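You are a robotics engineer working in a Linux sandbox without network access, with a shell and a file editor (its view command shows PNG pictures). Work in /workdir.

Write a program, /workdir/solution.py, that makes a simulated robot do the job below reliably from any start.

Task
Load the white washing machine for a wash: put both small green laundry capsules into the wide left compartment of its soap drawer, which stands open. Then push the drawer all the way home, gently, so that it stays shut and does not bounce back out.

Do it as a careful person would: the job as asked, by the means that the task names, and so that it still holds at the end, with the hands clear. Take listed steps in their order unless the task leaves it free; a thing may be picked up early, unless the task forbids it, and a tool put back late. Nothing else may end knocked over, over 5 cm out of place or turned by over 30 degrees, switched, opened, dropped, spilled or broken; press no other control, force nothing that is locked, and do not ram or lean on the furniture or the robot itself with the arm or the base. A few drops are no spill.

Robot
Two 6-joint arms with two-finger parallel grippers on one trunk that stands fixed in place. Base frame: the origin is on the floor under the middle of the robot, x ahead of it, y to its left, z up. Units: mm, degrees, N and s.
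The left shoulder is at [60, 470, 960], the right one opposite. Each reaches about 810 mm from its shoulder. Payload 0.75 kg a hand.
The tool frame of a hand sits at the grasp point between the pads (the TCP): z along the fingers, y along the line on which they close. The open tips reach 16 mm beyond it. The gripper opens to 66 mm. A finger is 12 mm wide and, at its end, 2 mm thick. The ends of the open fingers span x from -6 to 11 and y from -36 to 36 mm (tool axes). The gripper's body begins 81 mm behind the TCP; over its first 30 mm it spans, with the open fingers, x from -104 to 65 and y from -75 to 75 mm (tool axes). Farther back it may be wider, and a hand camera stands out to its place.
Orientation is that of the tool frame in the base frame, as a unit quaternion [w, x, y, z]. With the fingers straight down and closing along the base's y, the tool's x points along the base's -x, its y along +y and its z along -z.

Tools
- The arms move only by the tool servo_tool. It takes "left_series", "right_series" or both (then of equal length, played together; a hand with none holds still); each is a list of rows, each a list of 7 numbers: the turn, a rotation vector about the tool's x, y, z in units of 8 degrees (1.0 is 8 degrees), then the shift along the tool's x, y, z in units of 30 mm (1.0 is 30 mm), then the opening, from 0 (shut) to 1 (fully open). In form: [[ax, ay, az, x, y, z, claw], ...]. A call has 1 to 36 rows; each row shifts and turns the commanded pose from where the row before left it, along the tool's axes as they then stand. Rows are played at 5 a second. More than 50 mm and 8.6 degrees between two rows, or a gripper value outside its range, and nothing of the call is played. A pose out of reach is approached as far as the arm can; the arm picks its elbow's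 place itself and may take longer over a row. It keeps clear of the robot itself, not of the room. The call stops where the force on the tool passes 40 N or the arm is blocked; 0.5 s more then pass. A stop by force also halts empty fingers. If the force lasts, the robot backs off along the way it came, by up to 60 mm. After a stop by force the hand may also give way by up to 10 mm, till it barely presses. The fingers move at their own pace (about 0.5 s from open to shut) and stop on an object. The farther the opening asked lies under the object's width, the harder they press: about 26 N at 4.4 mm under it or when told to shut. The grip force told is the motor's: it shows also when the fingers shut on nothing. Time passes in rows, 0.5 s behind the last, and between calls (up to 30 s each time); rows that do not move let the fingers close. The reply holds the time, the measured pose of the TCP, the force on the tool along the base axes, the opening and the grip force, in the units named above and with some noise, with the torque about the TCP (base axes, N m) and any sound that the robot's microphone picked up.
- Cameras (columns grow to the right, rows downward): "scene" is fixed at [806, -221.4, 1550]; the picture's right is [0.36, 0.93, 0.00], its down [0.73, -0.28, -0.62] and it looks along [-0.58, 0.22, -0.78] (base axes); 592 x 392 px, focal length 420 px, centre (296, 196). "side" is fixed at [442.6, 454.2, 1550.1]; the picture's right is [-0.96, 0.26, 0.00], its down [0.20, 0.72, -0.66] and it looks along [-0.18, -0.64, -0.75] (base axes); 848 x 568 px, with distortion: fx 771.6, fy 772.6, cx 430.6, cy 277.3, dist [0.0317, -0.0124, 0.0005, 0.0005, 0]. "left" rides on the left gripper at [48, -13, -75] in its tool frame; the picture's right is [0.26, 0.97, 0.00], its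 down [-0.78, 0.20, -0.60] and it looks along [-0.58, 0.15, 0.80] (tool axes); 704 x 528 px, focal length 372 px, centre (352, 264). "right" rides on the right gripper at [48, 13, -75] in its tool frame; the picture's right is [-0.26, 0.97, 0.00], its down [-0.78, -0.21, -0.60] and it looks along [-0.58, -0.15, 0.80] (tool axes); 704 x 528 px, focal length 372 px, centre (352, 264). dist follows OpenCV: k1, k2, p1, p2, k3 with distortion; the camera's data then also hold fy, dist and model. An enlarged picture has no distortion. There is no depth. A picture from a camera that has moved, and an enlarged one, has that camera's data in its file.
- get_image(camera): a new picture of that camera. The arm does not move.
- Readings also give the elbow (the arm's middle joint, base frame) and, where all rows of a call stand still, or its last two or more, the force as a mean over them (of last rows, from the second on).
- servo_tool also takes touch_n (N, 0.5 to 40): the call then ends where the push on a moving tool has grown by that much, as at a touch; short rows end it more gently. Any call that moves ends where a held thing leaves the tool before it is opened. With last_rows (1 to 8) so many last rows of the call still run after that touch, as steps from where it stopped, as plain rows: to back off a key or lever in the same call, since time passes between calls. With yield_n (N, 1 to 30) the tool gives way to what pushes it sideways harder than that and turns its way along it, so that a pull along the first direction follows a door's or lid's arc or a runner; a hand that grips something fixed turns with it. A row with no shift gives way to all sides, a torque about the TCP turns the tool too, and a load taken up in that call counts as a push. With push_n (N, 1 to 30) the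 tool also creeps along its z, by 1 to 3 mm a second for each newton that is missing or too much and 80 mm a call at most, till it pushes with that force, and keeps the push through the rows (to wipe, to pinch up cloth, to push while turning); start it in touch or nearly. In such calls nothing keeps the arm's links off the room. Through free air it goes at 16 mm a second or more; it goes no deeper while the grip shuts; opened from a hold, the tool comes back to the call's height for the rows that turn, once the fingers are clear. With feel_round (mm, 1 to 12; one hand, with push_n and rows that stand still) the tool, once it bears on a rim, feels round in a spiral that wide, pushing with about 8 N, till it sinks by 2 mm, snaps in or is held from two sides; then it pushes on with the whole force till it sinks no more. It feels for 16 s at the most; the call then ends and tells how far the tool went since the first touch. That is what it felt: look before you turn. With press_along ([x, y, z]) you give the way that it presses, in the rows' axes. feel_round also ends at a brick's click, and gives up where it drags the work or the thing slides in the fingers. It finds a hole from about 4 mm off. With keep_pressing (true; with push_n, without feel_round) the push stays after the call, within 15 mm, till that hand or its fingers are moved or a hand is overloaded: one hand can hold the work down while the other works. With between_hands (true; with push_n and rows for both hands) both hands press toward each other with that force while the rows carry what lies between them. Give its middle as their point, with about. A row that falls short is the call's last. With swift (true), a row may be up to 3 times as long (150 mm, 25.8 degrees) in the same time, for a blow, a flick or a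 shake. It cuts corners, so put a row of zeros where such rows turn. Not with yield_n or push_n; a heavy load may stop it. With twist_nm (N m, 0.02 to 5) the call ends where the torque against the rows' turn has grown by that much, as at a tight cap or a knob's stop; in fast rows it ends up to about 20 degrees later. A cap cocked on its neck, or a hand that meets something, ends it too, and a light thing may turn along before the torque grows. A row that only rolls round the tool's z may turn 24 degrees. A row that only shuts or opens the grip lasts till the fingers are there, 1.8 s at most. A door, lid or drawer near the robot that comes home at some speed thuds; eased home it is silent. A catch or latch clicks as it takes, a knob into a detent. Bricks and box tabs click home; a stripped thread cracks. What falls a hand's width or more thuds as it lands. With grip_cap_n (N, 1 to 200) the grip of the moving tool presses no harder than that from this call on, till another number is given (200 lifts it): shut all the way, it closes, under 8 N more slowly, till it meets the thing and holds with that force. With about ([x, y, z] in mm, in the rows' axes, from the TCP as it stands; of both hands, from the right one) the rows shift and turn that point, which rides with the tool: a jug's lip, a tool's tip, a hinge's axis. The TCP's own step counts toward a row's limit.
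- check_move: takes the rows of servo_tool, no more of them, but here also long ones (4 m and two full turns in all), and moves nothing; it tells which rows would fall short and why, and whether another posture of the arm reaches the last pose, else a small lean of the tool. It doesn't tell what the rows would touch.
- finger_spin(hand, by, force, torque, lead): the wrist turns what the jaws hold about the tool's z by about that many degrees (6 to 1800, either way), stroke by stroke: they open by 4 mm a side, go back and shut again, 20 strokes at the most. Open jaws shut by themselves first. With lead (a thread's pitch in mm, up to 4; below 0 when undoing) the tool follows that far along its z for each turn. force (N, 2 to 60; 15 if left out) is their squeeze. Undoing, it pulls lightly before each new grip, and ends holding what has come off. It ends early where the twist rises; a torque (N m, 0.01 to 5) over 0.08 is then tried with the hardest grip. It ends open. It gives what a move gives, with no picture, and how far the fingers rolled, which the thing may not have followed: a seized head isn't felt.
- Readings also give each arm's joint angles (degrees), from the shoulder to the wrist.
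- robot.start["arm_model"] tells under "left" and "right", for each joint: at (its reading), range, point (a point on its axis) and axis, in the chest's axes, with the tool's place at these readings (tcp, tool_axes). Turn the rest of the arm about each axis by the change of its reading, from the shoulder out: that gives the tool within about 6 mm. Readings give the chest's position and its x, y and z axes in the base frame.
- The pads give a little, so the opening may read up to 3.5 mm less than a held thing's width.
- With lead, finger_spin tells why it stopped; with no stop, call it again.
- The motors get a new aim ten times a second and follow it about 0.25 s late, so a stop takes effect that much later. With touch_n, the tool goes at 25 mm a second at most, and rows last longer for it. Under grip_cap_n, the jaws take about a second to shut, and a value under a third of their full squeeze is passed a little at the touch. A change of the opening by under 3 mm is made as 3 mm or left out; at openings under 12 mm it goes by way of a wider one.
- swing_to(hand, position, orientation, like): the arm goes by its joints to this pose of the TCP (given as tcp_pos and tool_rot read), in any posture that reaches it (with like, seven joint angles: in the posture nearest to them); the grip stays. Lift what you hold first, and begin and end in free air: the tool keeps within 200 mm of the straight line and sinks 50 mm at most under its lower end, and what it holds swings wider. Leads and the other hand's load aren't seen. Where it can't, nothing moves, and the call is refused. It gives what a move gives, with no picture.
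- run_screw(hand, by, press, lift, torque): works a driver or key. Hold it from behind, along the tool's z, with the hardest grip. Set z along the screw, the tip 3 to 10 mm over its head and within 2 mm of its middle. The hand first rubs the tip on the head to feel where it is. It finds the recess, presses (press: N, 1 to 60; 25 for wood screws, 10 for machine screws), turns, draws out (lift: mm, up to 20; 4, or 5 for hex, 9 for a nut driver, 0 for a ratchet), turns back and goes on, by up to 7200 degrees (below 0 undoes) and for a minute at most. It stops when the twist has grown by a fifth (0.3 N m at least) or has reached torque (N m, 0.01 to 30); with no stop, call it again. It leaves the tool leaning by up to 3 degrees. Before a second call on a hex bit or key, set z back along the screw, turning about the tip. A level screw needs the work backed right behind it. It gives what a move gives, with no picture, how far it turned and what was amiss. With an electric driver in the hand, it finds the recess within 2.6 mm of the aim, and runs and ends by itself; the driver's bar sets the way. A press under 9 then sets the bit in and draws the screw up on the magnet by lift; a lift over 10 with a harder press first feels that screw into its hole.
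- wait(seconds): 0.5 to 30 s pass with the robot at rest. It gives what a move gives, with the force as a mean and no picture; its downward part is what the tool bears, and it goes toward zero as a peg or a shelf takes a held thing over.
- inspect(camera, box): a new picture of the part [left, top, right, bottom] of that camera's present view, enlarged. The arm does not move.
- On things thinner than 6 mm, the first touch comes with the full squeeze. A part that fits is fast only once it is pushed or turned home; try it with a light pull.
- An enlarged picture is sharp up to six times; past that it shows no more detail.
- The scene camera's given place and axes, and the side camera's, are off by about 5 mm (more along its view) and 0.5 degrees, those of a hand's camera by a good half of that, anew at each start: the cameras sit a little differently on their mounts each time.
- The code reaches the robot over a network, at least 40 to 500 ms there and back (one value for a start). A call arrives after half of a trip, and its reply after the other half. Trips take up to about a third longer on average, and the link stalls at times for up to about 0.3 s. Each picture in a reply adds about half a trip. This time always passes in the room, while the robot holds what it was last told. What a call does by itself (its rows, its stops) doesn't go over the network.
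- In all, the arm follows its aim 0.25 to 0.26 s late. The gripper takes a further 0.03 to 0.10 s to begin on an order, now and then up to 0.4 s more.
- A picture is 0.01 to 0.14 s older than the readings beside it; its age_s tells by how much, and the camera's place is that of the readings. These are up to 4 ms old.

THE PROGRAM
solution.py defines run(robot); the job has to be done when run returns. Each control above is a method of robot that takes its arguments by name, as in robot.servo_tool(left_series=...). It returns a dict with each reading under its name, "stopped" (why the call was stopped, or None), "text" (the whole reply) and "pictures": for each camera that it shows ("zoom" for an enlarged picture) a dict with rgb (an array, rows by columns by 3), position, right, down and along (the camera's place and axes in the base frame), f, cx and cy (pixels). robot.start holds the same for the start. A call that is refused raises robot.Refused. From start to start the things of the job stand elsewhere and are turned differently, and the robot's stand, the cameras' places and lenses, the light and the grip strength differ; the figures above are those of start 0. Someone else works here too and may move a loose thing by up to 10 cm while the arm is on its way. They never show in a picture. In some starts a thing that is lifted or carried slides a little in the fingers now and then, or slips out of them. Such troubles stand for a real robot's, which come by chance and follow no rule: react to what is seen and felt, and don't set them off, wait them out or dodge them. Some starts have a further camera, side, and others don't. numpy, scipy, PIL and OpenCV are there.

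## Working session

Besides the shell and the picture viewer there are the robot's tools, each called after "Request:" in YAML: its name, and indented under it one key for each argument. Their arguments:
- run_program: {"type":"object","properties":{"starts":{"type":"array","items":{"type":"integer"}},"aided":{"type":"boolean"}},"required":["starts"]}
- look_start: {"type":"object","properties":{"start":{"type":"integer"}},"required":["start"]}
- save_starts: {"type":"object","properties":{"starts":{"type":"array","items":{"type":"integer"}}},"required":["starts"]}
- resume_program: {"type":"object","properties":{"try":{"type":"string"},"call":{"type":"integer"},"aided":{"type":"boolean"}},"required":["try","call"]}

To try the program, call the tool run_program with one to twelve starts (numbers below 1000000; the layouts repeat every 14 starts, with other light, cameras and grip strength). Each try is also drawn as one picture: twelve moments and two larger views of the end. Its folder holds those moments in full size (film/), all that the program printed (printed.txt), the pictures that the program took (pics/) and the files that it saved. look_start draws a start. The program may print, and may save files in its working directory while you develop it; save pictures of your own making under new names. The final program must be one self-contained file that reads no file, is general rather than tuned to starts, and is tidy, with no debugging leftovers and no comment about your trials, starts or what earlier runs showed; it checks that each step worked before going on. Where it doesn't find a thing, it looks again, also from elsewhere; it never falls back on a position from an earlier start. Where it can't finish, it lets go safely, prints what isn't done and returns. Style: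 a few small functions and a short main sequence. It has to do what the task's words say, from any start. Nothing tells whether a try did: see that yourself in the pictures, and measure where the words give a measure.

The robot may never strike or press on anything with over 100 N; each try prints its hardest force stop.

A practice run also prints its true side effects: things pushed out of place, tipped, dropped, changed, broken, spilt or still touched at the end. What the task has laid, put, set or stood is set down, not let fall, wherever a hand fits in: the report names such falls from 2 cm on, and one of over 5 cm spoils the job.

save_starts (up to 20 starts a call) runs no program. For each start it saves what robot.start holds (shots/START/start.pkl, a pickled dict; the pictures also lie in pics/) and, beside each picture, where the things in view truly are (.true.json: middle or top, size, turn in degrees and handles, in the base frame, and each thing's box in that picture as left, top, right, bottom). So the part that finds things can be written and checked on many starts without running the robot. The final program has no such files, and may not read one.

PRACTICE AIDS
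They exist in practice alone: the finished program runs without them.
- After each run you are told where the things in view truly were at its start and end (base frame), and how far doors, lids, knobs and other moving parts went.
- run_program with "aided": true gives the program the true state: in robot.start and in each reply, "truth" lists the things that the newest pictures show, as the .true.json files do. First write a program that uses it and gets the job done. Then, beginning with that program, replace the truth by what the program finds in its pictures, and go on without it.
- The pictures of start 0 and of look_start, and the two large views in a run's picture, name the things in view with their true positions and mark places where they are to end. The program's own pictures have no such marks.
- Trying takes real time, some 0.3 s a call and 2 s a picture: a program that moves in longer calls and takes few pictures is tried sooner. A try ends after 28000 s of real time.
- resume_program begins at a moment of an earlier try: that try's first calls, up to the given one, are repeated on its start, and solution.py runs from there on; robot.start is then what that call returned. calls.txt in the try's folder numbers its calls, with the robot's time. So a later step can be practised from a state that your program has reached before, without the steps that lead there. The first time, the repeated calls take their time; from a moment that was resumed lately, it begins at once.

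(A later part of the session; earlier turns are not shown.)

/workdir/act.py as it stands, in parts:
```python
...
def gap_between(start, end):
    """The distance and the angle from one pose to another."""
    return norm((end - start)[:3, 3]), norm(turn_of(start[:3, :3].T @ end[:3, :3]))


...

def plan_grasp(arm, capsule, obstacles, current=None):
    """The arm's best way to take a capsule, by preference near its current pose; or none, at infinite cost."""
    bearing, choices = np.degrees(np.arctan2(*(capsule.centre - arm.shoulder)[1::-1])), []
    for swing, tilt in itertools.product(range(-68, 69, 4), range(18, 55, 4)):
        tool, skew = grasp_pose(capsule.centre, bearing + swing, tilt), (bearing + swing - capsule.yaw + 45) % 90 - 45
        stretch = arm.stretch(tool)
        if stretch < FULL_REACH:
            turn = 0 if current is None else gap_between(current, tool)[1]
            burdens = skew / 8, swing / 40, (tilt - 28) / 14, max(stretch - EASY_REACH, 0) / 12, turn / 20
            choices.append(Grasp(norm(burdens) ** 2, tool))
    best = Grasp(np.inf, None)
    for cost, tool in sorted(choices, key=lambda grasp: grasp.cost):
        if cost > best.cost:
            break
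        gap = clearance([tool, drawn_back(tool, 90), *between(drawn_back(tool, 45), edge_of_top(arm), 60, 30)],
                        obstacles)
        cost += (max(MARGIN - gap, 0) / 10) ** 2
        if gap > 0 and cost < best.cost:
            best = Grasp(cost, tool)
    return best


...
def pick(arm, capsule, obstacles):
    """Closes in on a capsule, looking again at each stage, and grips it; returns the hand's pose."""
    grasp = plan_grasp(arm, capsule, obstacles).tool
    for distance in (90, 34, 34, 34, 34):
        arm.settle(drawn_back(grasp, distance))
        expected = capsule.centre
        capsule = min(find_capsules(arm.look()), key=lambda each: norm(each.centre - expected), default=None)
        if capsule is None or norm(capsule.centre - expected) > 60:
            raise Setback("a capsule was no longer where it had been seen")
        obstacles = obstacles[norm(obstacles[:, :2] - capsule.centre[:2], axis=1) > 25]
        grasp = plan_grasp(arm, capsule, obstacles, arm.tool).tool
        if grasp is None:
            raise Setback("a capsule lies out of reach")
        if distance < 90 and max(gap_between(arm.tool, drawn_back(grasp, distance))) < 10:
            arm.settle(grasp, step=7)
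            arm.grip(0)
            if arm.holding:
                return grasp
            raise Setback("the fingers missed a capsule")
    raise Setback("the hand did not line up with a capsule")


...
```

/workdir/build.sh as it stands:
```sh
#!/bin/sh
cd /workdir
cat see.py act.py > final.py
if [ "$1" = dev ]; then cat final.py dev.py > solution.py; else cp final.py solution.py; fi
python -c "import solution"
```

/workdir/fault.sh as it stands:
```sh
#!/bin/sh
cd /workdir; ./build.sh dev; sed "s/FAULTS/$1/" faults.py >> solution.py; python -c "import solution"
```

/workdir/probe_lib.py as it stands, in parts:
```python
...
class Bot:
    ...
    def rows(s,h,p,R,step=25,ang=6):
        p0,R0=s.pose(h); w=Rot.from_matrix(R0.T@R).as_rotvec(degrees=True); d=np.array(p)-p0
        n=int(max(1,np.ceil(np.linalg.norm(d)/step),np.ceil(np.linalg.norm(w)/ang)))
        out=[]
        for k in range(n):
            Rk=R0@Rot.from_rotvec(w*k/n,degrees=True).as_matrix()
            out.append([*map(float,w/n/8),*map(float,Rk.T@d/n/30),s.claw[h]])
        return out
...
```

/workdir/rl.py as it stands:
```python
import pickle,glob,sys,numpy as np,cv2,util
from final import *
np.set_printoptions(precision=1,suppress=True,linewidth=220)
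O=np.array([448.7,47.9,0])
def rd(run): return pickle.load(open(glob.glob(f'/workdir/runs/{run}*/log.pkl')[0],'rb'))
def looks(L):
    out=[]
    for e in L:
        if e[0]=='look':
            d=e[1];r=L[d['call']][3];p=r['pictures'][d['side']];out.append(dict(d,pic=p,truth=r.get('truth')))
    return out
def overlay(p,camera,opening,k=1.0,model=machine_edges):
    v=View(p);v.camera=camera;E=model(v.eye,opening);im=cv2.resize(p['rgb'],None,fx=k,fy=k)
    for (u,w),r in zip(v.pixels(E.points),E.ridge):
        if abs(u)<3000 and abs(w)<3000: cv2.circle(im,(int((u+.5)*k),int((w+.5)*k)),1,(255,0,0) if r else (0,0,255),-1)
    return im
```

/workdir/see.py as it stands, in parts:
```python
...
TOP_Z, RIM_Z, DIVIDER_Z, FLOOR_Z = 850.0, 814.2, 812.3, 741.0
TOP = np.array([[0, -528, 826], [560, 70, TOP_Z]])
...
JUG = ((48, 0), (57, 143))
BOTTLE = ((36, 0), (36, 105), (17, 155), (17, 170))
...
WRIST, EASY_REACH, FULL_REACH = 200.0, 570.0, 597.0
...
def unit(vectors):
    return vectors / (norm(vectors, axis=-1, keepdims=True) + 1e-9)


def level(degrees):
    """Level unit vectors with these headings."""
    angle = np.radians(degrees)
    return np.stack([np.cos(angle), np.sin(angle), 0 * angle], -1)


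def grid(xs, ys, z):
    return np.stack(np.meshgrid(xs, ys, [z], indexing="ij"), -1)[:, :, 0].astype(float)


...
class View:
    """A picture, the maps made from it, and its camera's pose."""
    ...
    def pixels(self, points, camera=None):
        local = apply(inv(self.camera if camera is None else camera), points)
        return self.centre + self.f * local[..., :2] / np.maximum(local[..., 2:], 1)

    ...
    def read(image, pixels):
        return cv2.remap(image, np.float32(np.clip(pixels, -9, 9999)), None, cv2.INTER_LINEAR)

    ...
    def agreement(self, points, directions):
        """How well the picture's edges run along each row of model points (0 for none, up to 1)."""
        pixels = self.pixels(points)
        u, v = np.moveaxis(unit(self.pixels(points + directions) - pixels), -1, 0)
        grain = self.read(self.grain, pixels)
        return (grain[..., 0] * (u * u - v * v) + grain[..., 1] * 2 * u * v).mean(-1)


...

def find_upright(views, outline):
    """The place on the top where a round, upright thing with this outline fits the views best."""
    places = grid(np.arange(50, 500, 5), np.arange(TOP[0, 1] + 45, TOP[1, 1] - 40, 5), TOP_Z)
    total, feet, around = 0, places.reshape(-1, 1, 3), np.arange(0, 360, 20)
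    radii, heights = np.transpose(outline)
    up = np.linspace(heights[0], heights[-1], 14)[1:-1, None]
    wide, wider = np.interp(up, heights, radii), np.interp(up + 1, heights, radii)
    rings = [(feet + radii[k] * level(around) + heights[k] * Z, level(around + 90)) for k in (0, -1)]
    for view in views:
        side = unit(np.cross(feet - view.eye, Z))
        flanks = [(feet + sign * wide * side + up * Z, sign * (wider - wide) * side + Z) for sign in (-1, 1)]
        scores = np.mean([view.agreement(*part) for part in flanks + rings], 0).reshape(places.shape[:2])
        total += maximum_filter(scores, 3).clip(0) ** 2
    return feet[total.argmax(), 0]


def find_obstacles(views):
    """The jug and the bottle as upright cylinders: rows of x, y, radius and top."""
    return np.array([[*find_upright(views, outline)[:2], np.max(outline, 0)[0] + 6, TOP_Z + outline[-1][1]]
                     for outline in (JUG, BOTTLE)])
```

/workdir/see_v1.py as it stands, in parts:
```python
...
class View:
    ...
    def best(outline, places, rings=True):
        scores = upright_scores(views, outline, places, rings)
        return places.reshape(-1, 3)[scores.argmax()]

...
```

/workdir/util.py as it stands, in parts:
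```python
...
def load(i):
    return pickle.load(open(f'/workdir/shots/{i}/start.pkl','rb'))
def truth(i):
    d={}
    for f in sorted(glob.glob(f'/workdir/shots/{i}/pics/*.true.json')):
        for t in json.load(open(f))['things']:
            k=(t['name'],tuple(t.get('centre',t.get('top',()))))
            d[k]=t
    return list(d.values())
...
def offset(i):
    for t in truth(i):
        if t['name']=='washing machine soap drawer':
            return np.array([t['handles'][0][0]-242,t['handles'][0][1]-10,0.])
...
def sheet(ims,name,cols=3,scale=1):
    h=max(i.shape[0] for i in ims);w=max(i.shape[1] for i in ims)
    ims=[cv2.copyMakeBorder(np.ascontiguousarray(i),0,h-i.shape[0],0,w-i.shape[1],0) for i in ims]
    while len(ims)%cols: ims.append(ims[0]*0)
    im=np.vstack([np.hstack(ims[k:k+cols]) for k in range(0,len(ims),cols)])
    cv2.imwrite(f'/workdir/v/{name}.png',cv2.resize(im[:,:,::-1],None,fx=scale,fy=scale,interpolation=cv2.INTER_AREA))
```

```bash
cd /workdir && cat t9.py | head -30; ls shots; python - <<'E'
import util,numpy as np,glob,os
O=np.array([448.7,47.9,0])
for i in sorted(int(os.path.basename(p)) for p in glob.glob('/workdir/shots/*')):
    o=O+util.offset(i);print(i,i%14,o[:2].round(),[(t['name'][:9],*(np.array(t['centre'])-o)[:2].round().astype(int).tolist()) for t in sorted(util.truth(i),key=lambda t:t['name']) if t['name'] in('measuring jug','open detergent bottle','laundry capsule')])
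E
```

```text
from rl import *
import time
def surveys(pat):
    for d in sorted(glob.glob(f'runs/{pat}')):
        i=int(d.split('start')[1]);s,L=rd(d[5:]);o=O+util.offset(i%14);T={}
        for e in L:
            if e[0]=='call':
                for t in e[3].get('truth',[]): T.setdefault(t['name'],t)
        for e in L:
            if e[0]=='survey':
                vs=[]
                for cam,p,hand in e[1]:
                    v=View(p);v.camera=cam;v.hand=hand;v.pic=p;vs.append(v)
                yield i,vs,{k:np.array(T[n]['centre'])-o for k,n in(('jug','measuring jug'),('bottle','open detergent bottle')) if n in T},T
def draw(v,outline,at,im,col):
    for r,h in outline:
        for u,w in v.pixels(np.array([*at[:2],TOP_Z+h])+r*level(np.arange(0,360,6))):
            if abs(u)<3000 and abs(w)<3000: cv2.circle(im,(int(u+.5),int(w+.5)),1,col,-1)
if __name__=='__main__':
  ims=[];seen=set()
  for i,vs,t,T in surveys(sys.argv[1]):
    out=f'{i}'
    for sel in (vs,[v for v in vs if 'dist' not in v.pic]):
        r=find_obstacles(sel);h=r[2,:2]-r[1,:2]
        out+=f" | b {r[0,:2]-t.get('bottle',np.zeros(3))[:2]} j {r[1,:2]-t.get('jug',np.zeros(3))[:2]} h {np.degrees(np.arctan2(h[1],h[0])):.0f}"
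    print(out,t.get('jug'),T.get('measuring jug',{}).get('size'))
    if i in(5,) and i not in seen:
        seen.add(i)
        for v in vs:
            im=v.pic['rgb'].copy();draw(v,JUG,t['jug']+[0,24,0],im,(255,0,0));draw(v,BOTTLE,t['bottle'],im,(0,0,255));draw(v,JUG_HANDLE,t['jug']+[0,-76,0],im,(255,128,0));ims.append(im[:528,:704])
0
1
10
11
12
13
14
15
16
17
18
19
2
3
4
5
6
7
8
9
0 0 [449.  48.] [('laundry c', 112, -57), ('laundry c', 95, -251), ('open dete', 221, -348)]
1 1 [499.  98.] [('laundry c', 119, -161), ('laundry c', 71, -283), ('open dete', 221, -348)]
2 2 [449. -52.] [('laundry c', 226, -82), ('laundry c', 97, -251), ('open dete', 221, -348)]
3 3 [499.  98.] [('laundry c', 126, -39), ('laundry c', 70, -166), ('open dete', 221, -348)]
4 4 [449.  98.] [('laundry c', 183, -15), ('laundry c', 145, -236), ('measuring', 301, -95), ('open dete', 221, -348)]
5 5 [449. 148.] [('laundry c', 154, -27), ('laundry c', 106, -247), ('measuring', 223, -158), ('open dete', 221, -348)]
6 6 [449.  98.] [('laundry c', 166, 4), ('laundry c', 110, -193), ('measuring', 225, -158)]
7 7 [449. 148.] [('laundry c', 230, -15), ('laundry c', 60, -163), ('measuring', 301, -198), ('open dete', 221, -348)]
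8 8 [449.  98.] [('laundry c', 133, 28), ('laundry c', 44, -111), ('measuring', 246, -158)]
9 9 [449. 248.] [('laundry c', 255, 0), ('laundry c', 215, -180), ('open dete', 221, -348)]
10 10 [449.  48.] [('laundry c', 199, 30), ('laundry c', 68, -195), ('measuring', 225, -158), ('open dete', 221, -348)]
11 11 [449. 148.] [('laundry c', 198, 17), ('laundry c', 95, -194), ('open dete', 221, -348)]
12 12 [449.  98.] [('laundry c', 103, 17), ('laundry c', 52, -166), ('measuring', 213, -158), ('open dete', 221, -348)]
13 13 [449.  98.] [('laundry c', 175, 11), ('laundry c', 128, -168)]
14 0 [449.  48.] [('laundry c', 112, -57), ('laundry c', 95, -251), ('open dete', 221, -348)]
15 1 [499.  98.] [('laundry c', 119, -161), ('laundry c', 71, -283)]
16 2 [449. -52.] [('laundry c', 226, -82), ('laundry c', 97, -251), ('open dete', 221, -348)]
17 3 [499.  98.] [('laundry c', 126, -39), ('laundry c', 70, -166)]
18 4 [449.  98.] [('laundry c', 183, -15), ('laundry c', 145, -236), ('measuring', 301, -95), ('open dete', 221, -348)]
19 5 [449. 148.] [('laundry c', 154, -27), ('laundry c', 106, -247), ('measuring', 223, -158), ('open dete', 221, -348)]
```

```bash
cd /workdir && cat > t27.py <<'E'
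from rl import *
from multiprocessing import Pool
def one(d):
    S,L=rd(d[5:]);i=int(d.split('start')[1]);rows=[]
    for n,sv in enumerate([e for e in L if e[0]=='survey'][:3]):
        V=[View(pic,cam) for cam,pic,hand in sv[1] if pic['rgb'].shape[1]!=848]
        r=find_obstacles(V)[:,:2];rows.append((i%14,i,n,*r[0],*sv[2][0,:2],norm(r[1]-(221,-348))))
    return rows
if __name__=='__main__':
    A=np.concatenate(Pool(2).map(one,sorted(glob.glob('runs/011*')+glob.glob('runs/012*')+glob.glob('runs/016*'))))
    A=A[np.argsort(A[:,0],kind='stable')]
    for i in dict.fromkeys(A[:,1]): a=A[A[:,1]==i];print(int(a[0,0]),int(i),'jug',[tuple(r[3:5].astype(int).tolist()) for r in a],'with side',[tuple(r[5:7].astype(int).tolist()) for r in a],'bottle err',a[:,7].round())
E
time python t27.py
```

```text
0 470064 jug [(410, -158), (405, -153), (395, -143)] with side [(385, -153), (395, -153), (385, -148)] bottle err [11.  5.  1.]
1 659205 jug [(305, -193), (300, -188), (310, -193)] with side [(305, -193), (300, -188), (310, -193)] bottle err [10.  1.  8.]
2 854646 jug [(385, -148), (385, -148)] with side [(385, -148), (385, -148)] bottle err [8. 6.]
3 31 jug [(310, -73), (320, -73)] with side [(215, -348), (220, -353)] bottle err [5. 5.]
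4 54548 jug [(305, -83), (305, -88), (305, -83)] with side [(300, -78), (305, -78), (305, -78)] bottle err [263. 259.   9.]
4 74 jug [(300, -83), (300, -83), (305, -83)] with side [(300, -83), (300, -83), (305, -83)] bottle err [264.  16. 266.]
5 96703 jug [(230, -148), (230, -148), (225, -148)] with side [(230, -148), (230, -148), (225, -148)] bottle err [10. 10.  5.]
5 75 jug [(225, -148), (225, -148), (220, -143)] with side [(225, -148), (225, -148), (220, -143)] bottle err [13. 13.  1.]
6 288042 jug [(235, -148), (235, -148), (225, -148)] with side [(230, -148), (235, -148), (225, -148)] bottle err [ 5. 13.  5.]
7 35 jug [(300, -183), (300, -183)] with side [(225, -348), (230, -353)] bottle err [ 4. 10.]
8 729436 jug [(250, -148), (250, -148)] with side [(250, -148), (250, -148)] bottle err [286. 181.]
9 3383 jug [(360, -148), (355, -148)] with side [(360, -148), (355, -148)] bottle err [226. 227.]
10 38 jug [(230, -143), (235, -143), (230, -143)] with side [(225, -348), (220, -348), (225, -348)] bottle err [6. 5. 6.]
10 80 jug [(230, -153), (230, -148), (230, -153)] with side [(230, -153), (230, -148), (230, -153)] bottle err [281.   6. 148.]
11 39 jug [(385, -148), (380, -148)] with side [(220, -348), (220, -348)] bottle err [ 8. 11.]
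12 40 jug [(215, -148), (220, -148)] with side [(220, -348), (220, -348)] bottle err [ 6. 10.]
13 41 jug [(265, -148), (265, -148), (265, -148)] with side [(220, -348), (220, -353), (220, -353)] bottle err [1. 5. 5.]
real	0m18.329s
user	0m32.856s
sys	0m1.734s
```

```bash
cd /workdir && python - <<'E'
s=open('see.py').read()
def rep(a,b):
    global s
    assert s.count(a)==1,(a,s.count(a)); s=s.replace(a,b)
rep('''def find_upright(views, outline):
    """The place on the top where a round, upright thing with this outline fits the views best."""
''','''def find_upright(views, outline, taken=(0, 0, 0)):
    """The place on the top, away from one that is taken, where a round, upright outline fits the views best."""
''')
rep("    return feet[total.argmax(), 0]\n","    return feet[(total * (norm(places - taken, axis=-1) > 90)).argmax(), 0]\n")
rep('''    return np.array([[*find_upright(views, outline)[:2], np.max(outline, 0)[0] + 6, TOP_Z + outline[-1][1]]
                     for outline in (JUG, BOTTLE)])
''','''    jug = find_upright(views, JUG)
    return np.array([np.r_[foot[:2], np.max(outline, 0) + (6, TOP_Z)]
                     for foot, outline in ((jug, JUG), (find_upright(views, BOTTLE, jug), BOTTLE))])
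''')
open('see.py','w').write(s)
s=open('act.py').read()
rep('''def plan_grasp(arm, capsule, obstacles, current=None):
    """The arm's best way to take a capsule, by preference near its current pose; or none, at infinite cost."""
''','''def plan_grasp(arm, capsule, obstacles, leeway=np.inf):
    """The arm's best way to take a capsule, turning by about the leeway at most; or none, at infinite cost."""
''')
rep('''    bearing, choices = np.degrees(np.arctan2(*(capsule.centre - arm.shoulder)[1::-1])), []
''','''    bearing, current, choices = np.degrees(np.arctan2(*(capsule.centre - arm.shoulder)[1::-1])), arm.tool, []
''')
rep('''            turn = 0 if current is None else gap_between(current, tool)[1]
            burdens = skew / 8, swing / 40, (tilt - 28) / 14, max(stretch - EASY_REACH, 0) / 12, turn / 20
''','''            turn = gap_between(current, tool)[1] / leeway
            burdens = skew / 8, swing / 40, (tilt - 28) / 14, max(stretch - EASY_REACH, 0) / 12, turn
''')
rep("    for distance in (90, 34, 34, 34, 34):\n","    for distance, leeway in ((90, 20), (34, 20), (34, 8), (34, 3), (34, 3)):\n")
rep("plan_grasp(arm, capsule, obstacles, arm.tool).tool","plan_grasp(arm, capsule, obstacles, leeway).tool")
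open('act.py','w').write(s)
E
./build.sh; time python t27.py | sed 's/with side.*bottle/bottle/'
```

```text
0 470064 jug [(410, -158), (405, -153), (395, -143)] bottle err [11.  5.  1.]
1 659205 jug [(305, -193), (300, -188), (310, -193)] bottle err [10.  1.  8.]
2 854646 jug [(385, -148), (385, -148)] bottle err [8. 6.]
3 31 jug [(310, -73), (320, -73)] bottle err [5. 5.]
4 54548 jug [(305, -83), (305, -88), (305, -83)] bottle err [ 6. 13.  9.]
4 74 jug [(300, -83), (300, -83), (305, -83)] bottle err [ 4. 16.  1.]
5 96703 jug [(230, -148), (230, -148), (225, -148)] bottle err [10. 10.  5.]
5 75 jug [(225, -148), (225, -148), (220, -143)] bottle err [13. 13.  1.]
6 288042 jug [(235, -148), (235, -148), (225, -148)] bottle err [ 5. 13.  5.]
7 35 jug [(300, -183), (300, -183)] bottle err [ 4. 10.]
8 729436 jug [(250, -148), (250, -148)] bottle err [286. 181.]
9 3383 jug [(360, -148), (355, -148)] bottle err [338.   5.]
10 38 jug [(230, -143), (235, -143), (230, -143)] bottle err [6. 5. 6.]
10 80 jug [(230, -153), (230, -148), (230, -153)] bottle err [281.   6. 148.]
11 39 jug [(385, -148), (380, -148)] bottle err [ 8. 11.]
12 40 jug [(215, -148), (220, -148)] bottle err [ 6. 10.]
13 41 jug [(265, -148), (265, -148), (265, -148)] bottle err [1. 5. 5.]
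real	0m16.936s
user	0m30.222s
sys	0m1.652s
```

```bash
cd /workdir && cat > t28.py <<'E'
from rl import *
def draw(v,outline,at,im,col):
    for r,h in outline:
        for u,w in v.pixels(np.array([*at[:2],TOP_Z+h])+r*level(np.arange(0,360,6))):
            if abs(u)<3000 and abs(w)<3000: cv2.circle(im,(int(u+.5),int(w+.5)),2,col,-1)
ims=[]
for run in('012_start729436','016_start80','012_start3383'):
    S,L=rd(run);sv=[e for e in L if e[0]=='survey'][0];P=[(cam,pic) for cam,pic,h in sv[1] if pic['rgb'].shape[1]!=848];V=[View(p,c) for c,p in P];r=find_obstacles(V);print(run,r[:,:2].tolist())
    for v,(c,p) in zip(V,P):
        im=p['rgb'].copy();draw(v,BOTTLE,r[1],im,(255,0,0));draw(v,BOTTLE,(221,-348),im,(0,0,255));ims.append(im)
util.sheet(ims,'a',4,0.68)
E
python t28.py
```

```text
012_start729436 [[250.0, -148.0], [340.0, -88.0]]
016_start80 [[230.0, -153.0], [280.0, -73.0]]
012_start3383 [[360.0, -148.0], [410.0, -68.0]]
```

View /workdir/v/a.png

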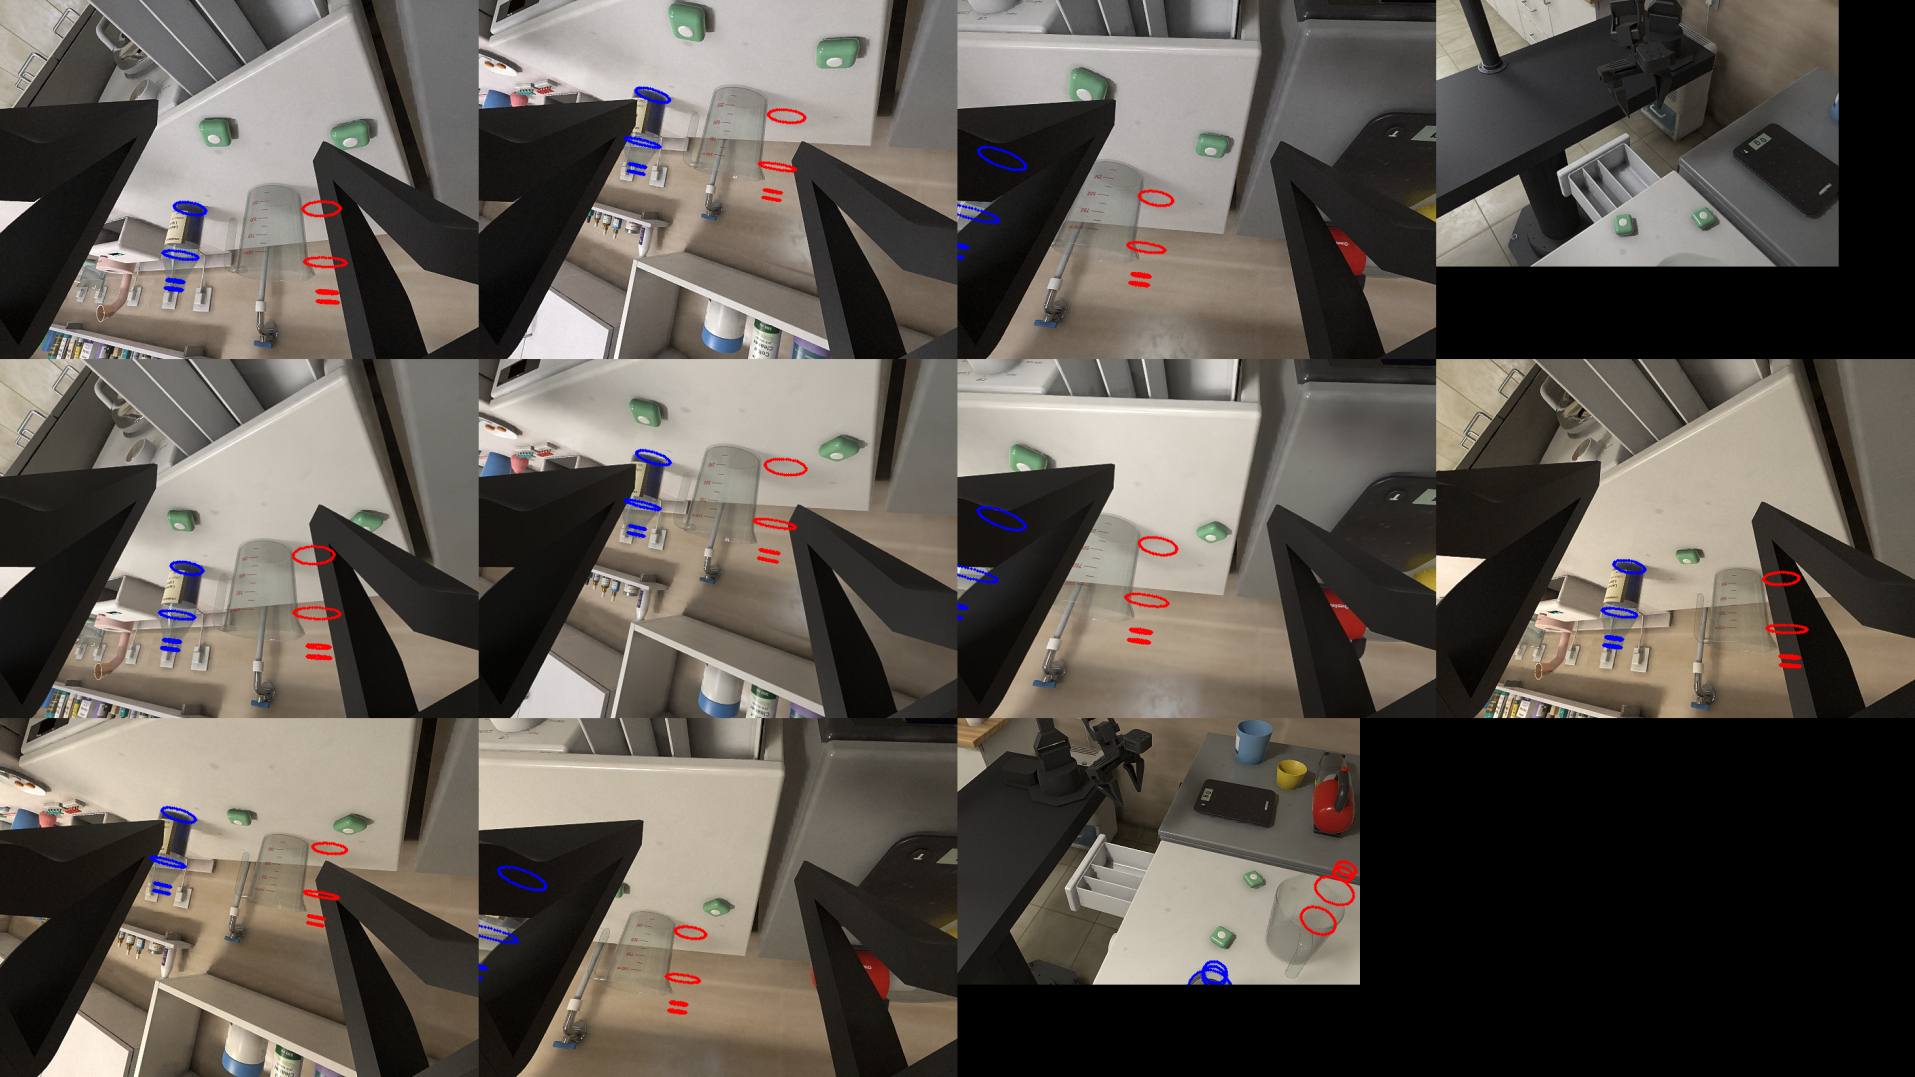

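```bash
cd /workdir && cat > t29.py <<'E'
from rl import *
from multiprocessing import Pool
def parts(views, outline):
    places = grid(np.arange(50, 500, 5), np.arange(TOP[0, 1] + 45, TOP[1, 1] - 40, 5), TOP_Z)
    feet, around = places.reshape(-1, 1, 3), np.arange(0, 360, 20)
    radii, heights = np.transpose(outline)
    up = np.linspace(heights[0], heights[-1], 14)[1:-1, None]
    wide, wider = np.interp(up, heights, radii), np.interp(up + 1, heights, radii)
    rings = [(feet + radii[k] * level(around) + heights[k] * Z, level(around + 90)) for k in (0, -1)];out=[]
    for view in views:
        side = unit(np.cross(feet - view.eye, Z))
        flanks = [(feet + sign * wide * side + up * Z, sign * (wider - wide) * side + Z) for sign in (-1, 1)]
        out.append([view.agreement(*part).reshape(places.shape[:2]) for part in flanks + rings])
    return places,np.float16(out)
def one(d):
    S,L=rd(d[5:]);i=int(d.split('start')[1]);rows=[]
    for n,sv in enumerate([e for e in L if e[0]=='survey'][:3]):
        V=[View(pic,cam) for cam,pic,hand in sv[1]];ns=np.array([pic['rgb'].shape[1]!=848 for cam,pic,hand in sv[1]])
        rows.append((i,n,ns,parts(V,JUG),parts(V,BOTTLE)))
    return rows
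if __name__=='__main__':
    R=sum(Pool(2).map(one,sorted(glob.glob('runs/011*')+glob.glob('runs/012*')+glob.glob('runs/016*'))),[]);pickle.dump(R,open('up.pkl','wb'))
E
python t29.py; cat > t30.py <<'E'
from rl import *
R=pickle.load(open('up.pkl','rb'))
J={0:(390,-150),1:(303,-190),2:(385,-148),3:(310,-73),4:(301,-80),5:(223,-148),6:(227,-148),7:(301,-185),8:(247,-148),9:(357,-148),10:(227,-148),11:(382,-148),12:(215,-148),13:(265,-148)}
S={'mean':lambda p:p.mean(0),'minfl':lambda p:(2*p[:2].min(0)+p[2]+p[3])/4,'minfl+foot':lambda p:(p[:2].min(0)+p[2])/2,'geo':lambda p:(p.clip(0)+.05).prod(0)**.25,'geo3':lambda p:(p[:3].clip(0)+.05).prod(0)**(1/3),'geo.2':lambda p:(p+.2).clip(0).prod(0)**.25-.2,'min3':lambda p:p[:3].min(0)}
for name,f in S.items():
  for pw in (1,2):
    out=''
    for noside in (1,0):
        E=[]
        for i,n,ns,j,b in R:
            e=[]
            for (pl,P),t in ((j,J[i%14]),(b,(221,-348))):
                tot=sum(maximum_filter(f(np.float32(p)),3).clip(0)**pw for p in (P[ns] if noside else P));d=norm(pl[...,:2]-t,axis=-1)
                e+=[d.flat[tot.argmax()],tot[d<25].max()/tot[d>45].max()]
            E.append(e)
        E=np.array(E);out+=' | jug bad %d ratio %.2f bottle bad %d ratio %.2f %.2f'%((E[:,0]>30).sum(),E[:,1].min(),(E[:,2]>30).sum(),E[:,3].min(),np.percentile(E[:,3],20))
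    print(name,pw,out)
E
python t30.py
```

```text
mean 1  | jug bad 0 ratio 1.17 bottle bad 15 ratio 0.69 0.90 | jug bad 0 ratio 1.45 bottle bad 6 ratio 0.73 1.06
mean 2  | jug bad 0 ratio 1.42 bottle bad 10 ratio 0.60 0.94 | jug bad 0 ratio 1.66 bottle bad 4 ratio 0.60 1.25
minfl 1  | jug bad 0 ratio 1.04 bottle bad 14 ratio 0.55 0.83 | jug bad 0 ratio 1.46 bottle bad 9 ratio 0.57 1.02
minfl 2  | jug bad 0 ratio 1.16 bottle bad 11 ratio 0.32 0.81 | jug bad 0 ratio 1.64 bottle bad 7 ratio 0.45 1.33
minfl+foot 1  | jug bad 0 ratio 1.16 bottle bad 15 ratio 0.70 0.85 | jug bad 0 ratio 1.66 bottle bad 10 ratio 0.74 0.97
minfl+foot 2  | jug bad 0 ratio 1.50 bottle bad 12 ratio 0.52 0.80 | jug bad 0 ratio 2.17 bottle bad 9 ratio 0.52 1.05
geo 1  | jug bad 0 ratio 1.07 bottle bad 14 ratio 0.74 0.88 | jug bad 0 ratio 1.27 bottle bad 8 ratio 0.81 1.04
geo 2  | jug bad 0 ratio 1.16 bottle bad 12 ratio 0.61 0.89 | jug bad 0 ratio 1.49 bottle bad 6 ratio 0.72 1.17
geo3 1  | jug bad 0 ratio 1.22 bottle bad 9 ratio 0.83 0.99 | jug bad 0 ratio 1.32 bottle bad 3 ratio 0.83 1.09
geo3 2  | jug bad 0 ratio 1.54 bottle bad 5 ratio 0.67 1.08 | jug bad 0 ratio 2.14 bottle bad 5 ratio 0.67 1.21
geo.2 1  | jug bad 0 ratio 1.08 bottle bad 24 ratio 0.16 0.65 | jug bad 0 ratio 1.25 bottle bad 16 ratio 0.16 0.76
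geo.2 2  | jug bad 0 ratio 1.26 bottle bad 15 ratio 0.07 0.68 | jug bad 0 ratio 1.48 bottle bad 11 ratio 0.07 0.90
min3 1  | jug bad 0 ratio 1.16 bottle bad 13 ratio 0.63 0.87 | jug bad 0 ratio 1.40 bottle bad 8 ratio 0.63 1.06
min3 2  | jug bad 0 ratio 1.43 bottle bad 14 ratio 0.43 0.87 | jug bad 0 ratio 1.87 bottle bad 11 ratio 0.43 0.88
```

```bash
cd /workdir && cat > t31.py <<'E'
exec(open('t30.py').read().split('for name,f in')[0])
S['geo3.1']=lambda p:(p[:3].clip(0)+.1).prod(0)**(1/3);S['geo3.02']=lambda p:(p[:3].clip(0)+.02).prod(0)**(1/3);S['mean3']=lambda p:p[:3].mean(0)
for name in('mean','geo3','geo3.1','geo3.02','mean3'):
  f=S[name]
  for pw in (2,3):
    for noside in (1,0):
        bad=[];rat=[]
        for i,n,ns,j,b in R:
            T=[sum(maximum_filter(f(np.float32(p)),3).clip(0)**pw for p in (P[ns] if noside else P)) for pl,P in(j,b)];pl=j[0].reshape(-1,3)[:,:2]
            jug=pl[T[0].argmax()];d=norm(pl-J[i%14],axis=1);rat.append(T[0].ravel()[d<25].max()/T[0].ravel()[d>45].max());bot=pl[(T[1].ravel()*(norm(pl-jug,axis=1)>90)).argmax()]
            if norm(bot-(221,-348))>30: bad.append((i%14,*bot.astype(int).tolist()))
        print(name,pw,noside,'jug ratio %.2f'%min(rat),bad)
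E
python t31.py
```

```text
mean 2 1 jug ratio 1.42 [(9, 410, -68), (8, 340, -88), (8, 390, -283), (10, 280, -73), (10, 320, -238)]
mean 2 0 jug ratio 1.66 [(10, 280, -73), (10, 320, -238)]
mean 3 1 jug ratio 1.56 [(8, 385, -283), (8, 390, -283), (10, 280, -73), (10, 315, -238)]
mean 3 0 jug ratio 1.90 [(10, 280, -73), (10, 315, -238)]
geo3 2 1 jug ratio 1.54 [(5, 285, -318), (5, 285, -313), (10, 285, -313), (10, 290, -308), (10, 290, -313)]
geo3 2 0 jug ratio 2.14 [(5, 285, -318), (5, 290, -313), (10, 285, -313), (10, 290, -308), (10, 290, -313)]
geo3 3 1 jug ratio 1.97 [(5, 285, -318), (5, 285, -313), (10, 285, -313), (10, 290, -308), (10, 290, -313)]
geo3 3 0 jug ratio 2.64 [(5, 285, -318), (5, 290, -313), (10, 285, -313), (10, 290, -308), (10, 290, -313)]
geo3.1 2 1 jug ratio 1.47 [(5, 285, -318), (10, 285, -313), (10, 290, -308), (10, 290, -313)]
geo3.1 2 0 jug ratio 1.95 [(5, 285, -318), (10, 285, -313), (10, 290, -308), (10, 290, -313)]
geo3.1 3 1 jug ratio 1.84 [(5, 285, -318), (5, 285, -313), (10, 285, -313), (10, 290, -308), (10, 290, -313)]
geo3.1 3 0 jug ratio 2.46 [(5, 285, -318), (5, 290, -313), (10, 285, -313), (10, 290, -308), (10, 290, -313)]
geo3.02 2 1 jug ratio 1.60 [(5, 285, -318), (5, 285, -313), (10, 285, -313), (10, 290, -308), (10, 290, -313)]
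geo3.02 2 0 jug ratio 2.23 [(5, 285, -318), (5, 290, -313), (10, 285, -313), (10, 290, -308), (10, 290, -313)]
geo3.02 3 1 jug ratio 2.07 [(5, 285, -318), (5, 285, -313), (10, 285, -313), (10, 290, -308), (10, 290, -313)]
geo3.02 3 0 jug ratio 2.78 [(5, 285, -318), (5, 290, -313), (10, 285, -313), (10, 290, -308), (10, 290, -313)]
mean3 2 1 jug ratio 1.52 [(4, 490, -283), (10, 285, -308), (10, 290, -308), (10, 290, -313)]
mean3 2 0 jug ratio 1.86 [(10, 285, -308), (10, 290, -308), (10, 290, -313)]
mean3 3 1 jug ratio 1.85 [(4, 490, -283), (10, 285, -313), (10, 290, -308), (10, 290, -313)]
mean3 3 0 jug ratio 2.18 [(10, 285, -313), (10, 290, -308), (10, 290, -313)]
```

```bash
cd /workdir && sed -i 's/total += maximum_filter(scores, 3).clip(0) \*\* 2/total += maximum_filter(scores, 3).clip(0) ** 3/' see.py && ./fault.sh "slips=1, moved=1" && grep -n "clip(0) \*\* 3" final.py
```

```text
347:        total += maximum_filter(scores, 3).clip(0) ** 3
```

Request:
run_program:
  starts: [74,79,86]
  aided: true

```text
start 74: the program ran to its end; ended at 284 s after 145 calls; force stops 0; side effects: none; picture: runs/017_start74/film.png
truly, at the start (base frame, mm): laundry capsule middle [632.0, 83.0, 859.0], turned 101.0 degrees; washing machine soap drawer inside top [370.0, 99.0, 741.0], turned -90.0 degrees; laundry capsule middle [594.0, -138.0, 859.0], turned -28.0 degrees; washing machine soap drawer middle [347.0, 56.0, 770.0], slid to 180.0 (shut 0.0, open 200.0); washing machine program dial middle [436.0, -125.0, 776.0], turned to 0.0 degrees (shut 0.0, open 315.0); tumble dryer start button middle [424.0, 245.0, 760.0], slid to -0.0 (shut 0.0, open 2.0); powder scale tare button middle [524.0, 325.0, 869.0], slid to -0.0 (shut 0.0, open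 2.0); washing machine power button middle [444.0, -280.0, 760.0], slid to -0.0 (shut 0.0, open 2.0); tumble dryer power button middle [424.0, 350.0, 760.0], slid to -0.0 (shut 0.0, open 2.0); open detergent bottle middle [670.0, -250.0, 935.0], turned -90.0 degrees; washing machine start button middle [444.0, -385.0, 760.0], slid to -0.0 (shut 0.0, open 2.0); monday lid middle [371.0, -479.0, 857.0], turned to -0.0 degrees (shut 0.0, open 100.0); powder scale middle [610.0, 380.0, 859.0], turned -90.0 degrees; tuesday lid middle [371.0, -510.0, 857.0], turned to -0.0 degrees (shut 0.0, open 100.0); wednesday lid middle [371.0, -541.0, 857.0], turned to -0.0 degrees (shut 0.0, open 100.0); measuring jug middle [750.0, 3.0, 922.0], turned -90.0 degrees
truly, at the end (base frame, mm): laundry capsule middle [514.0, 101.0, 750.0], turned -2.0 degrees; laundry capsule middle [573.0, 104.0, 750.0], turned 5.0 degrees; washing machine soap drawer middle [527.0, 56.0, 770.0], slid to -0.0 (shut 0.0, open 200.0); monday lid middle [371.0, -479.0, 857.0], turned to -0.0 degrees (shut 0.0, open 100.0); tuesday lid middle [371.0, -510.0, 857.0], turned to -0.0 degrees (shut 0.0, open 100.0); wednesday lid middle [371.0, -541.0, 857.0], turned to -0.0 degrees (shut 0.0, open 100.0); thursday lid middle [371.0, -572.0, 857.0], turned to -0.0 degrees (shut 0.0, open 100.0); pill organiser middle [375.0, -572.0, 845.0], turned -90.0 degrees; powder scale tare button middle [524.0, 325.0, 869.0], slid to -0.0 (shut 0.0, open 2.0); friday lid middle [371.0, -603.0, 857.0], turned to -0.0 degrees (shut 0.0, open 100.0); calcium tablet middle [476.0, -530.0, 842.0], turned -90.0 degrees; calcium tablet middle [465.0, -559.0, 842.0], turned -90.0 degrees; saturday lid middle [371.0, -634.0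, 857.0], turned to -0.0 degrees (shut 0.0, open 100.0); washing machine start button middle [444.0, -385.0, 760.0], slid to -0.0 (shut 0.0, open 2.0); pill dish middle [485.0, -550.0, 842.0], turned -90.0 degrees; vitamin tablet middle [505.0, -541.0, 842.0], turned -90.0 degrees
truly, parts that move: washing machine soap drawer slides from 0 (shut) to 200 (open) mm: 180 at the start, -0 to 180.8 on the way, -0 at the end; washing machine program dial turns from 0 (shut) to 315 (open) degrees: 0 at the start, 0 to 0 on the way, 0 at the end; tumble dryer start button slides from 0 (shut) to 2 (open) mm: -0 at the start, -0 to -0 on the way, -0 at the end; powder scale tare button slides from 0 (shut) to 2 (open) mm: -0 at the start, -0 to -0 on the way, -0 at the end; washing machine power button slides from 0 (shut) to 2 (open) mm: -0 at the start, -0 to -0 on the way, -0 at the end; tumble dryer power button slides from 0 (shut) to 2 (open) mm: -0 at the start, -0 to -0 on the way, -0 at the end; washing machine start button slides from 0 (shut) to 2 (open) mm: -0 at the start, -0 to -0 on the way, -0 at the end; monday lid turns from 0 (shut) to 100 (open) degrees: -0 at the start, -0 to -0 on the way, -0 at the end
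Trying again: a capsule was no longer where it had been seen.
Trying again: the left arm was stopped (injected slip).
Done: both capsules are in the wide compartment and the drawer is shut.

start 79: the program ran to its end; ended at 198 s after 100 calls; force stops 0; side effects: none; picture: runs/017_start79/film.png
truly, at the start (base frame, mm): laundry capsule middle [704.0, 248.0, 859.0], turned 133.0 degrees; washing machine soap drawer inside top [370.0, 249.0, 741.0], turned -90.0 degrees; laundry capsule middle [664.0, 68.0, 859.0], turned -110.0 degrees; washing machine soap drawer middle [347.0, 205.0, 770.0], slid to 180.0 (shut 0.0, open 200.0); washing machine program dial middle [436.0, 25.0, 776.0], turned to 0.0 degrees (shut 0.0, open 315.0); washing machine power button middle [444.0, -130.0, 760.0], slid to -0.0 (shut 0.0, open 2.0); powder scale tare button middle [524.0, 475.0, 869.0], slid to -0.0 (shut 0.0, open 2.0); open detergent bottle middle [670.0, -100.0, 935.0], turned -90.0 degrees; washing machine start button middle [444.0, -235.0, 760.0], slid to -0.0 (shut 0.0, open 2.0); monday lid middle [371.0, -329.0, 857.0], turned to -0.0 degrees (shut 0.0, open 100.0); tuesday lid middle [371.0, -360.0, 857.0], turned to -0.0 degrees (shut 0.0, open 100.0); tumble dryer start button middle [424.0, 395.0, 760.0], slid to -0.0 (shut 0.0, open 2.0); tumble dryer power button middle [424.0, 500.0, 760.0], slid to -0.0 (shut 0.0, open 2.0); wednesday lid middle [371.0, -391.0, 857.0], turned to -0.0 degrees (shut 0.0, open 100.0); calcium tablet middle [476.0, -380.0, 842.0], turned -90.0 degrees; powder scale middle [610.0, 530.0, 859.0], turned -90.0 degrees
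truly, at the end (base frame, mm): laundry capsule middle [515.0, 252.0, 750.0], turned -2.0 degrees; laundry capsule middle [573.0, 252.0, 750.0], turned -170.0 degrees; washing machine soap drawer middle [527.0, 205.0, 770.0], slid to -0.0 (shut 0.0, open 200.0); wednesday lid middle [371.0, -391.0, 857.0], turned to -0.0 degrees (shut 0.0, open 100.0); tuesday lid middle [371.0, -360.0, 857.0], turned to -0.0 degrees (shut 0.0, open 100.0); thursday lid middle [371.0, -422.0, 857.0], turned to -0.0 degrees (shut 0.0, open 100.0); monday lid middle [371.0, -329.0, 857.0], turned to -0.0 degrees (shut 0.0, open 100.0); friday lid middle [371.0, -453.0, 857.0], turned to -0.0 degrees (shut 0.0, open 100.0); pill organiser middle [375.0, -422.0, 845.0], turned -90.0 degrees; saturday lid middle [371.0, -484.0, 857.0], turned to -0.0 degrees (shut 0.0, open 100.0); sunday lid middle [371.0, -515.0, 857.0], turned to -0.0 degrees (shut 0.0, open 100.0); calcium tablet middle [465.0, -409.0, 842.0], turned -90.0 degrees; calcium tablet middle [476.0, -380.0, 842.0], turned -90.0 degrees; pill dish middle [485.0, -400.0, 842.0], turned -90.0 degrees; vitamin tablet middle [493.0, -420.0, 842.0], turned -90.0 degrees; vitamin tablet middle [505.0, -392.0, 842.0], turned -90.0 degrees
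truly, parts that move: washing machine soap drawer slides from 0 (shut) to 200 (open) mm: 180 at the start, -0 to 180.3 on the way, -0 at the end; washing machine program dial turns from 0 (shut) to 315 (open) degrees: 0 at the start, 0 to 0 on the way, 0 at the end; washing machine power button slides from 0 (shut) to 2 (open) mm: -0 at the start, -0 to -0 on the way, -0 at the end; powder scale tare button slides from 0 (shut) to 2 (open) mm: -0 at the start, -0 to -0 on the way, -0 at the end; washing machine start button slides from 0 (shut) to 2 (open) mm: -0 at the start, -0 to -0 on the way, -0 at the end; monday lid turns from 0 (shut) to 100 (open) degrees: -0 at the start, -0 to -0 on the way, -0 at the end; tuesday lid turns from 0 (shut) to 100 (open) degrees: -0 at the start, -0 to -0 on the way, -0 at the end; tumble dryer start button slides from 0 (shut) to 2 (open) mm: -0 at the start, -0 to -0 on the way, -0 at the end
Trying again: the left arm was stopped (injected slip).
Done: both capsules are in the wide compartment and the drawer is shut.

start 86: the program ran to its end; ended at 208 s after 100 calls; force stops 0; side effects: none; picture: runs/017_start86/film.png
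truly, at the start (base frame, mm): laundry capsule middle [675.0, -134.0, 859.0], turned -11.0 degrees; washing machine soap drawer inside top [370.0, -51.0, 741.0], turned -90.0 degrees; laundry capsule middle [546.0, -303.0, 859.0], turned -86.0 degrees; washing machine soap drawer middle [347.0, -94.0, 770.0], slid to 180.0 (shut 0.0, open 200.0); powder scale tare button middle [524.0, 175.0, 869.0], slid to -0.0 (shut 0.0, open 2.0); tumble dryer start button middle [424.0, 95.0, 760.0], slid to -0.0 (shut 0.0, open 2.0); tumble dryer power button middle [424.0, 200.0, 760.0], slid to -0.0 (shut 0.0, open 2.0); washing machine program dial middle [436.0, -275.0, 776.0], turned to 0.0 degrees (shut 0.0, open 315.0); powder scale middle [610.0, 230.0, 859.0], turned -90.0 degrees; washing machine power button middle [444.0, -430.0, 760.0], slid to -0.0 (shut 0.0, open 2.0); open detergent bottle middle [670.0, -400.0, 935.0], turned -90.0 degrees; tumble dryer program dial middle [416.0, 355.0, 776.0], turned to 0.0 degrees (shut 0.0, open 315.0); washing machine start button middle [444.0, -535.0, 760.0], slid to -0.0 (shut 0.0, open 2.0); monday lid middle [371.0, -629.0, 857.0], turned to -0.0 degrees (shut 0.0, open 100.0)
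truly, at the end (base frame, mm): laundry capsule middle [570.0, -58.0, 750.0], turned 78.0 degrees; laundry capsule middle [518.0, -55.0, 750.0], turned -2.0 degrees; washing machine soap drawer middle [527.0, -94.0, 770.0], slid to -0.0 (shut 0.0, open 200.0); tumble dryer program dial middle [416.0, 355.0, 776.0], turned to 0.0 degrees (shut 0.0, open 315.0); washing machine program dial middle [436.0, -275.0, 776.0], turned to 0.0 degrees (shut 0.0, open 315.0); monday lid middle [371.0, -629.0, 857.0], turned to -0.0 degrees (shut 0.0, open 100.0); washing machine power button middle [444.0, -430.0, 760.0], slid to -0.0 (shut 0.0, open 2.0); tuesday lid middle [371.0, -660.0, 857.0], turned to -0.0 degrees (shut 0.0, open 100.0); washing machine start button middle [444.0, -535.0, 760.0], slid to -0.0 (shut 0.0, open 2.0); powder scale tare button middle [524.0, 175.0, 869.0], slid to -0.0 (shut 0.0, open 2.0); tumble dryer power button middle [424.0, 200.0, 760.0], slid to -0.0 (shut 0.0, open 2.0); wednesday lid middle [371.0, -691.0, 857.0], turned to -0.0 degrees (shut 0.0, open 100.0); washing powder tub middle [610.0, 510.0, 905.0], turned -90.0 degrees; tumble dryer water tank middle [498.0, 538.0, 768.0], slid to 0.0 (shut 0.0, open 200.0); open detergent bottle middle [670.0, -400.0, 935.0], turned -90.0 degrees; powder scale middle [610.0, 230.0, 859.0], turned -90.0 degrees
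truly, parts that move: washing machine soap drawer slides from 0 (shut) to 200 (open) mm: 180 at the start, -0 to 180 on the way, -0 at the end; powder scale tare button slides from 0 (shut) to 2 (open) mm: -0 at the start, -0 to -0 on the way, -0 at the end; tumble dryer start button slides from 0 (shut) to 2 (open) mm: -0 at the start, -0 to -0 on the way, -0 at the end; tumble dryer power button slides from 0 (shut) to 2 (open) mm: -0 at the start, -0 to -0 on the way, -0 at the end; washing machine program dial turns from 0 (shut) to 315 (open) degrees: 0 at the start, 0 to 0 on the way, 0 at the end; washing machine power button slides from 0 (shut) to 2 (open) mm: -0 at the start, -0 to -0 on the way, -0 at the end; tumble dryer program dial turns from 0 (shut) to 315 (open) degrees: 0 at the start, 0 to 0 on the way, 0 at the end; washing machine start button slides from 0 (shut) to 2 (open) mm: -0 at the start, -0 to -0 on the way, -0 at the end
Trying again: the right arm was stopped (injected slip).
Done: both capsules are in the wide compartment and the drawer is shut.
```

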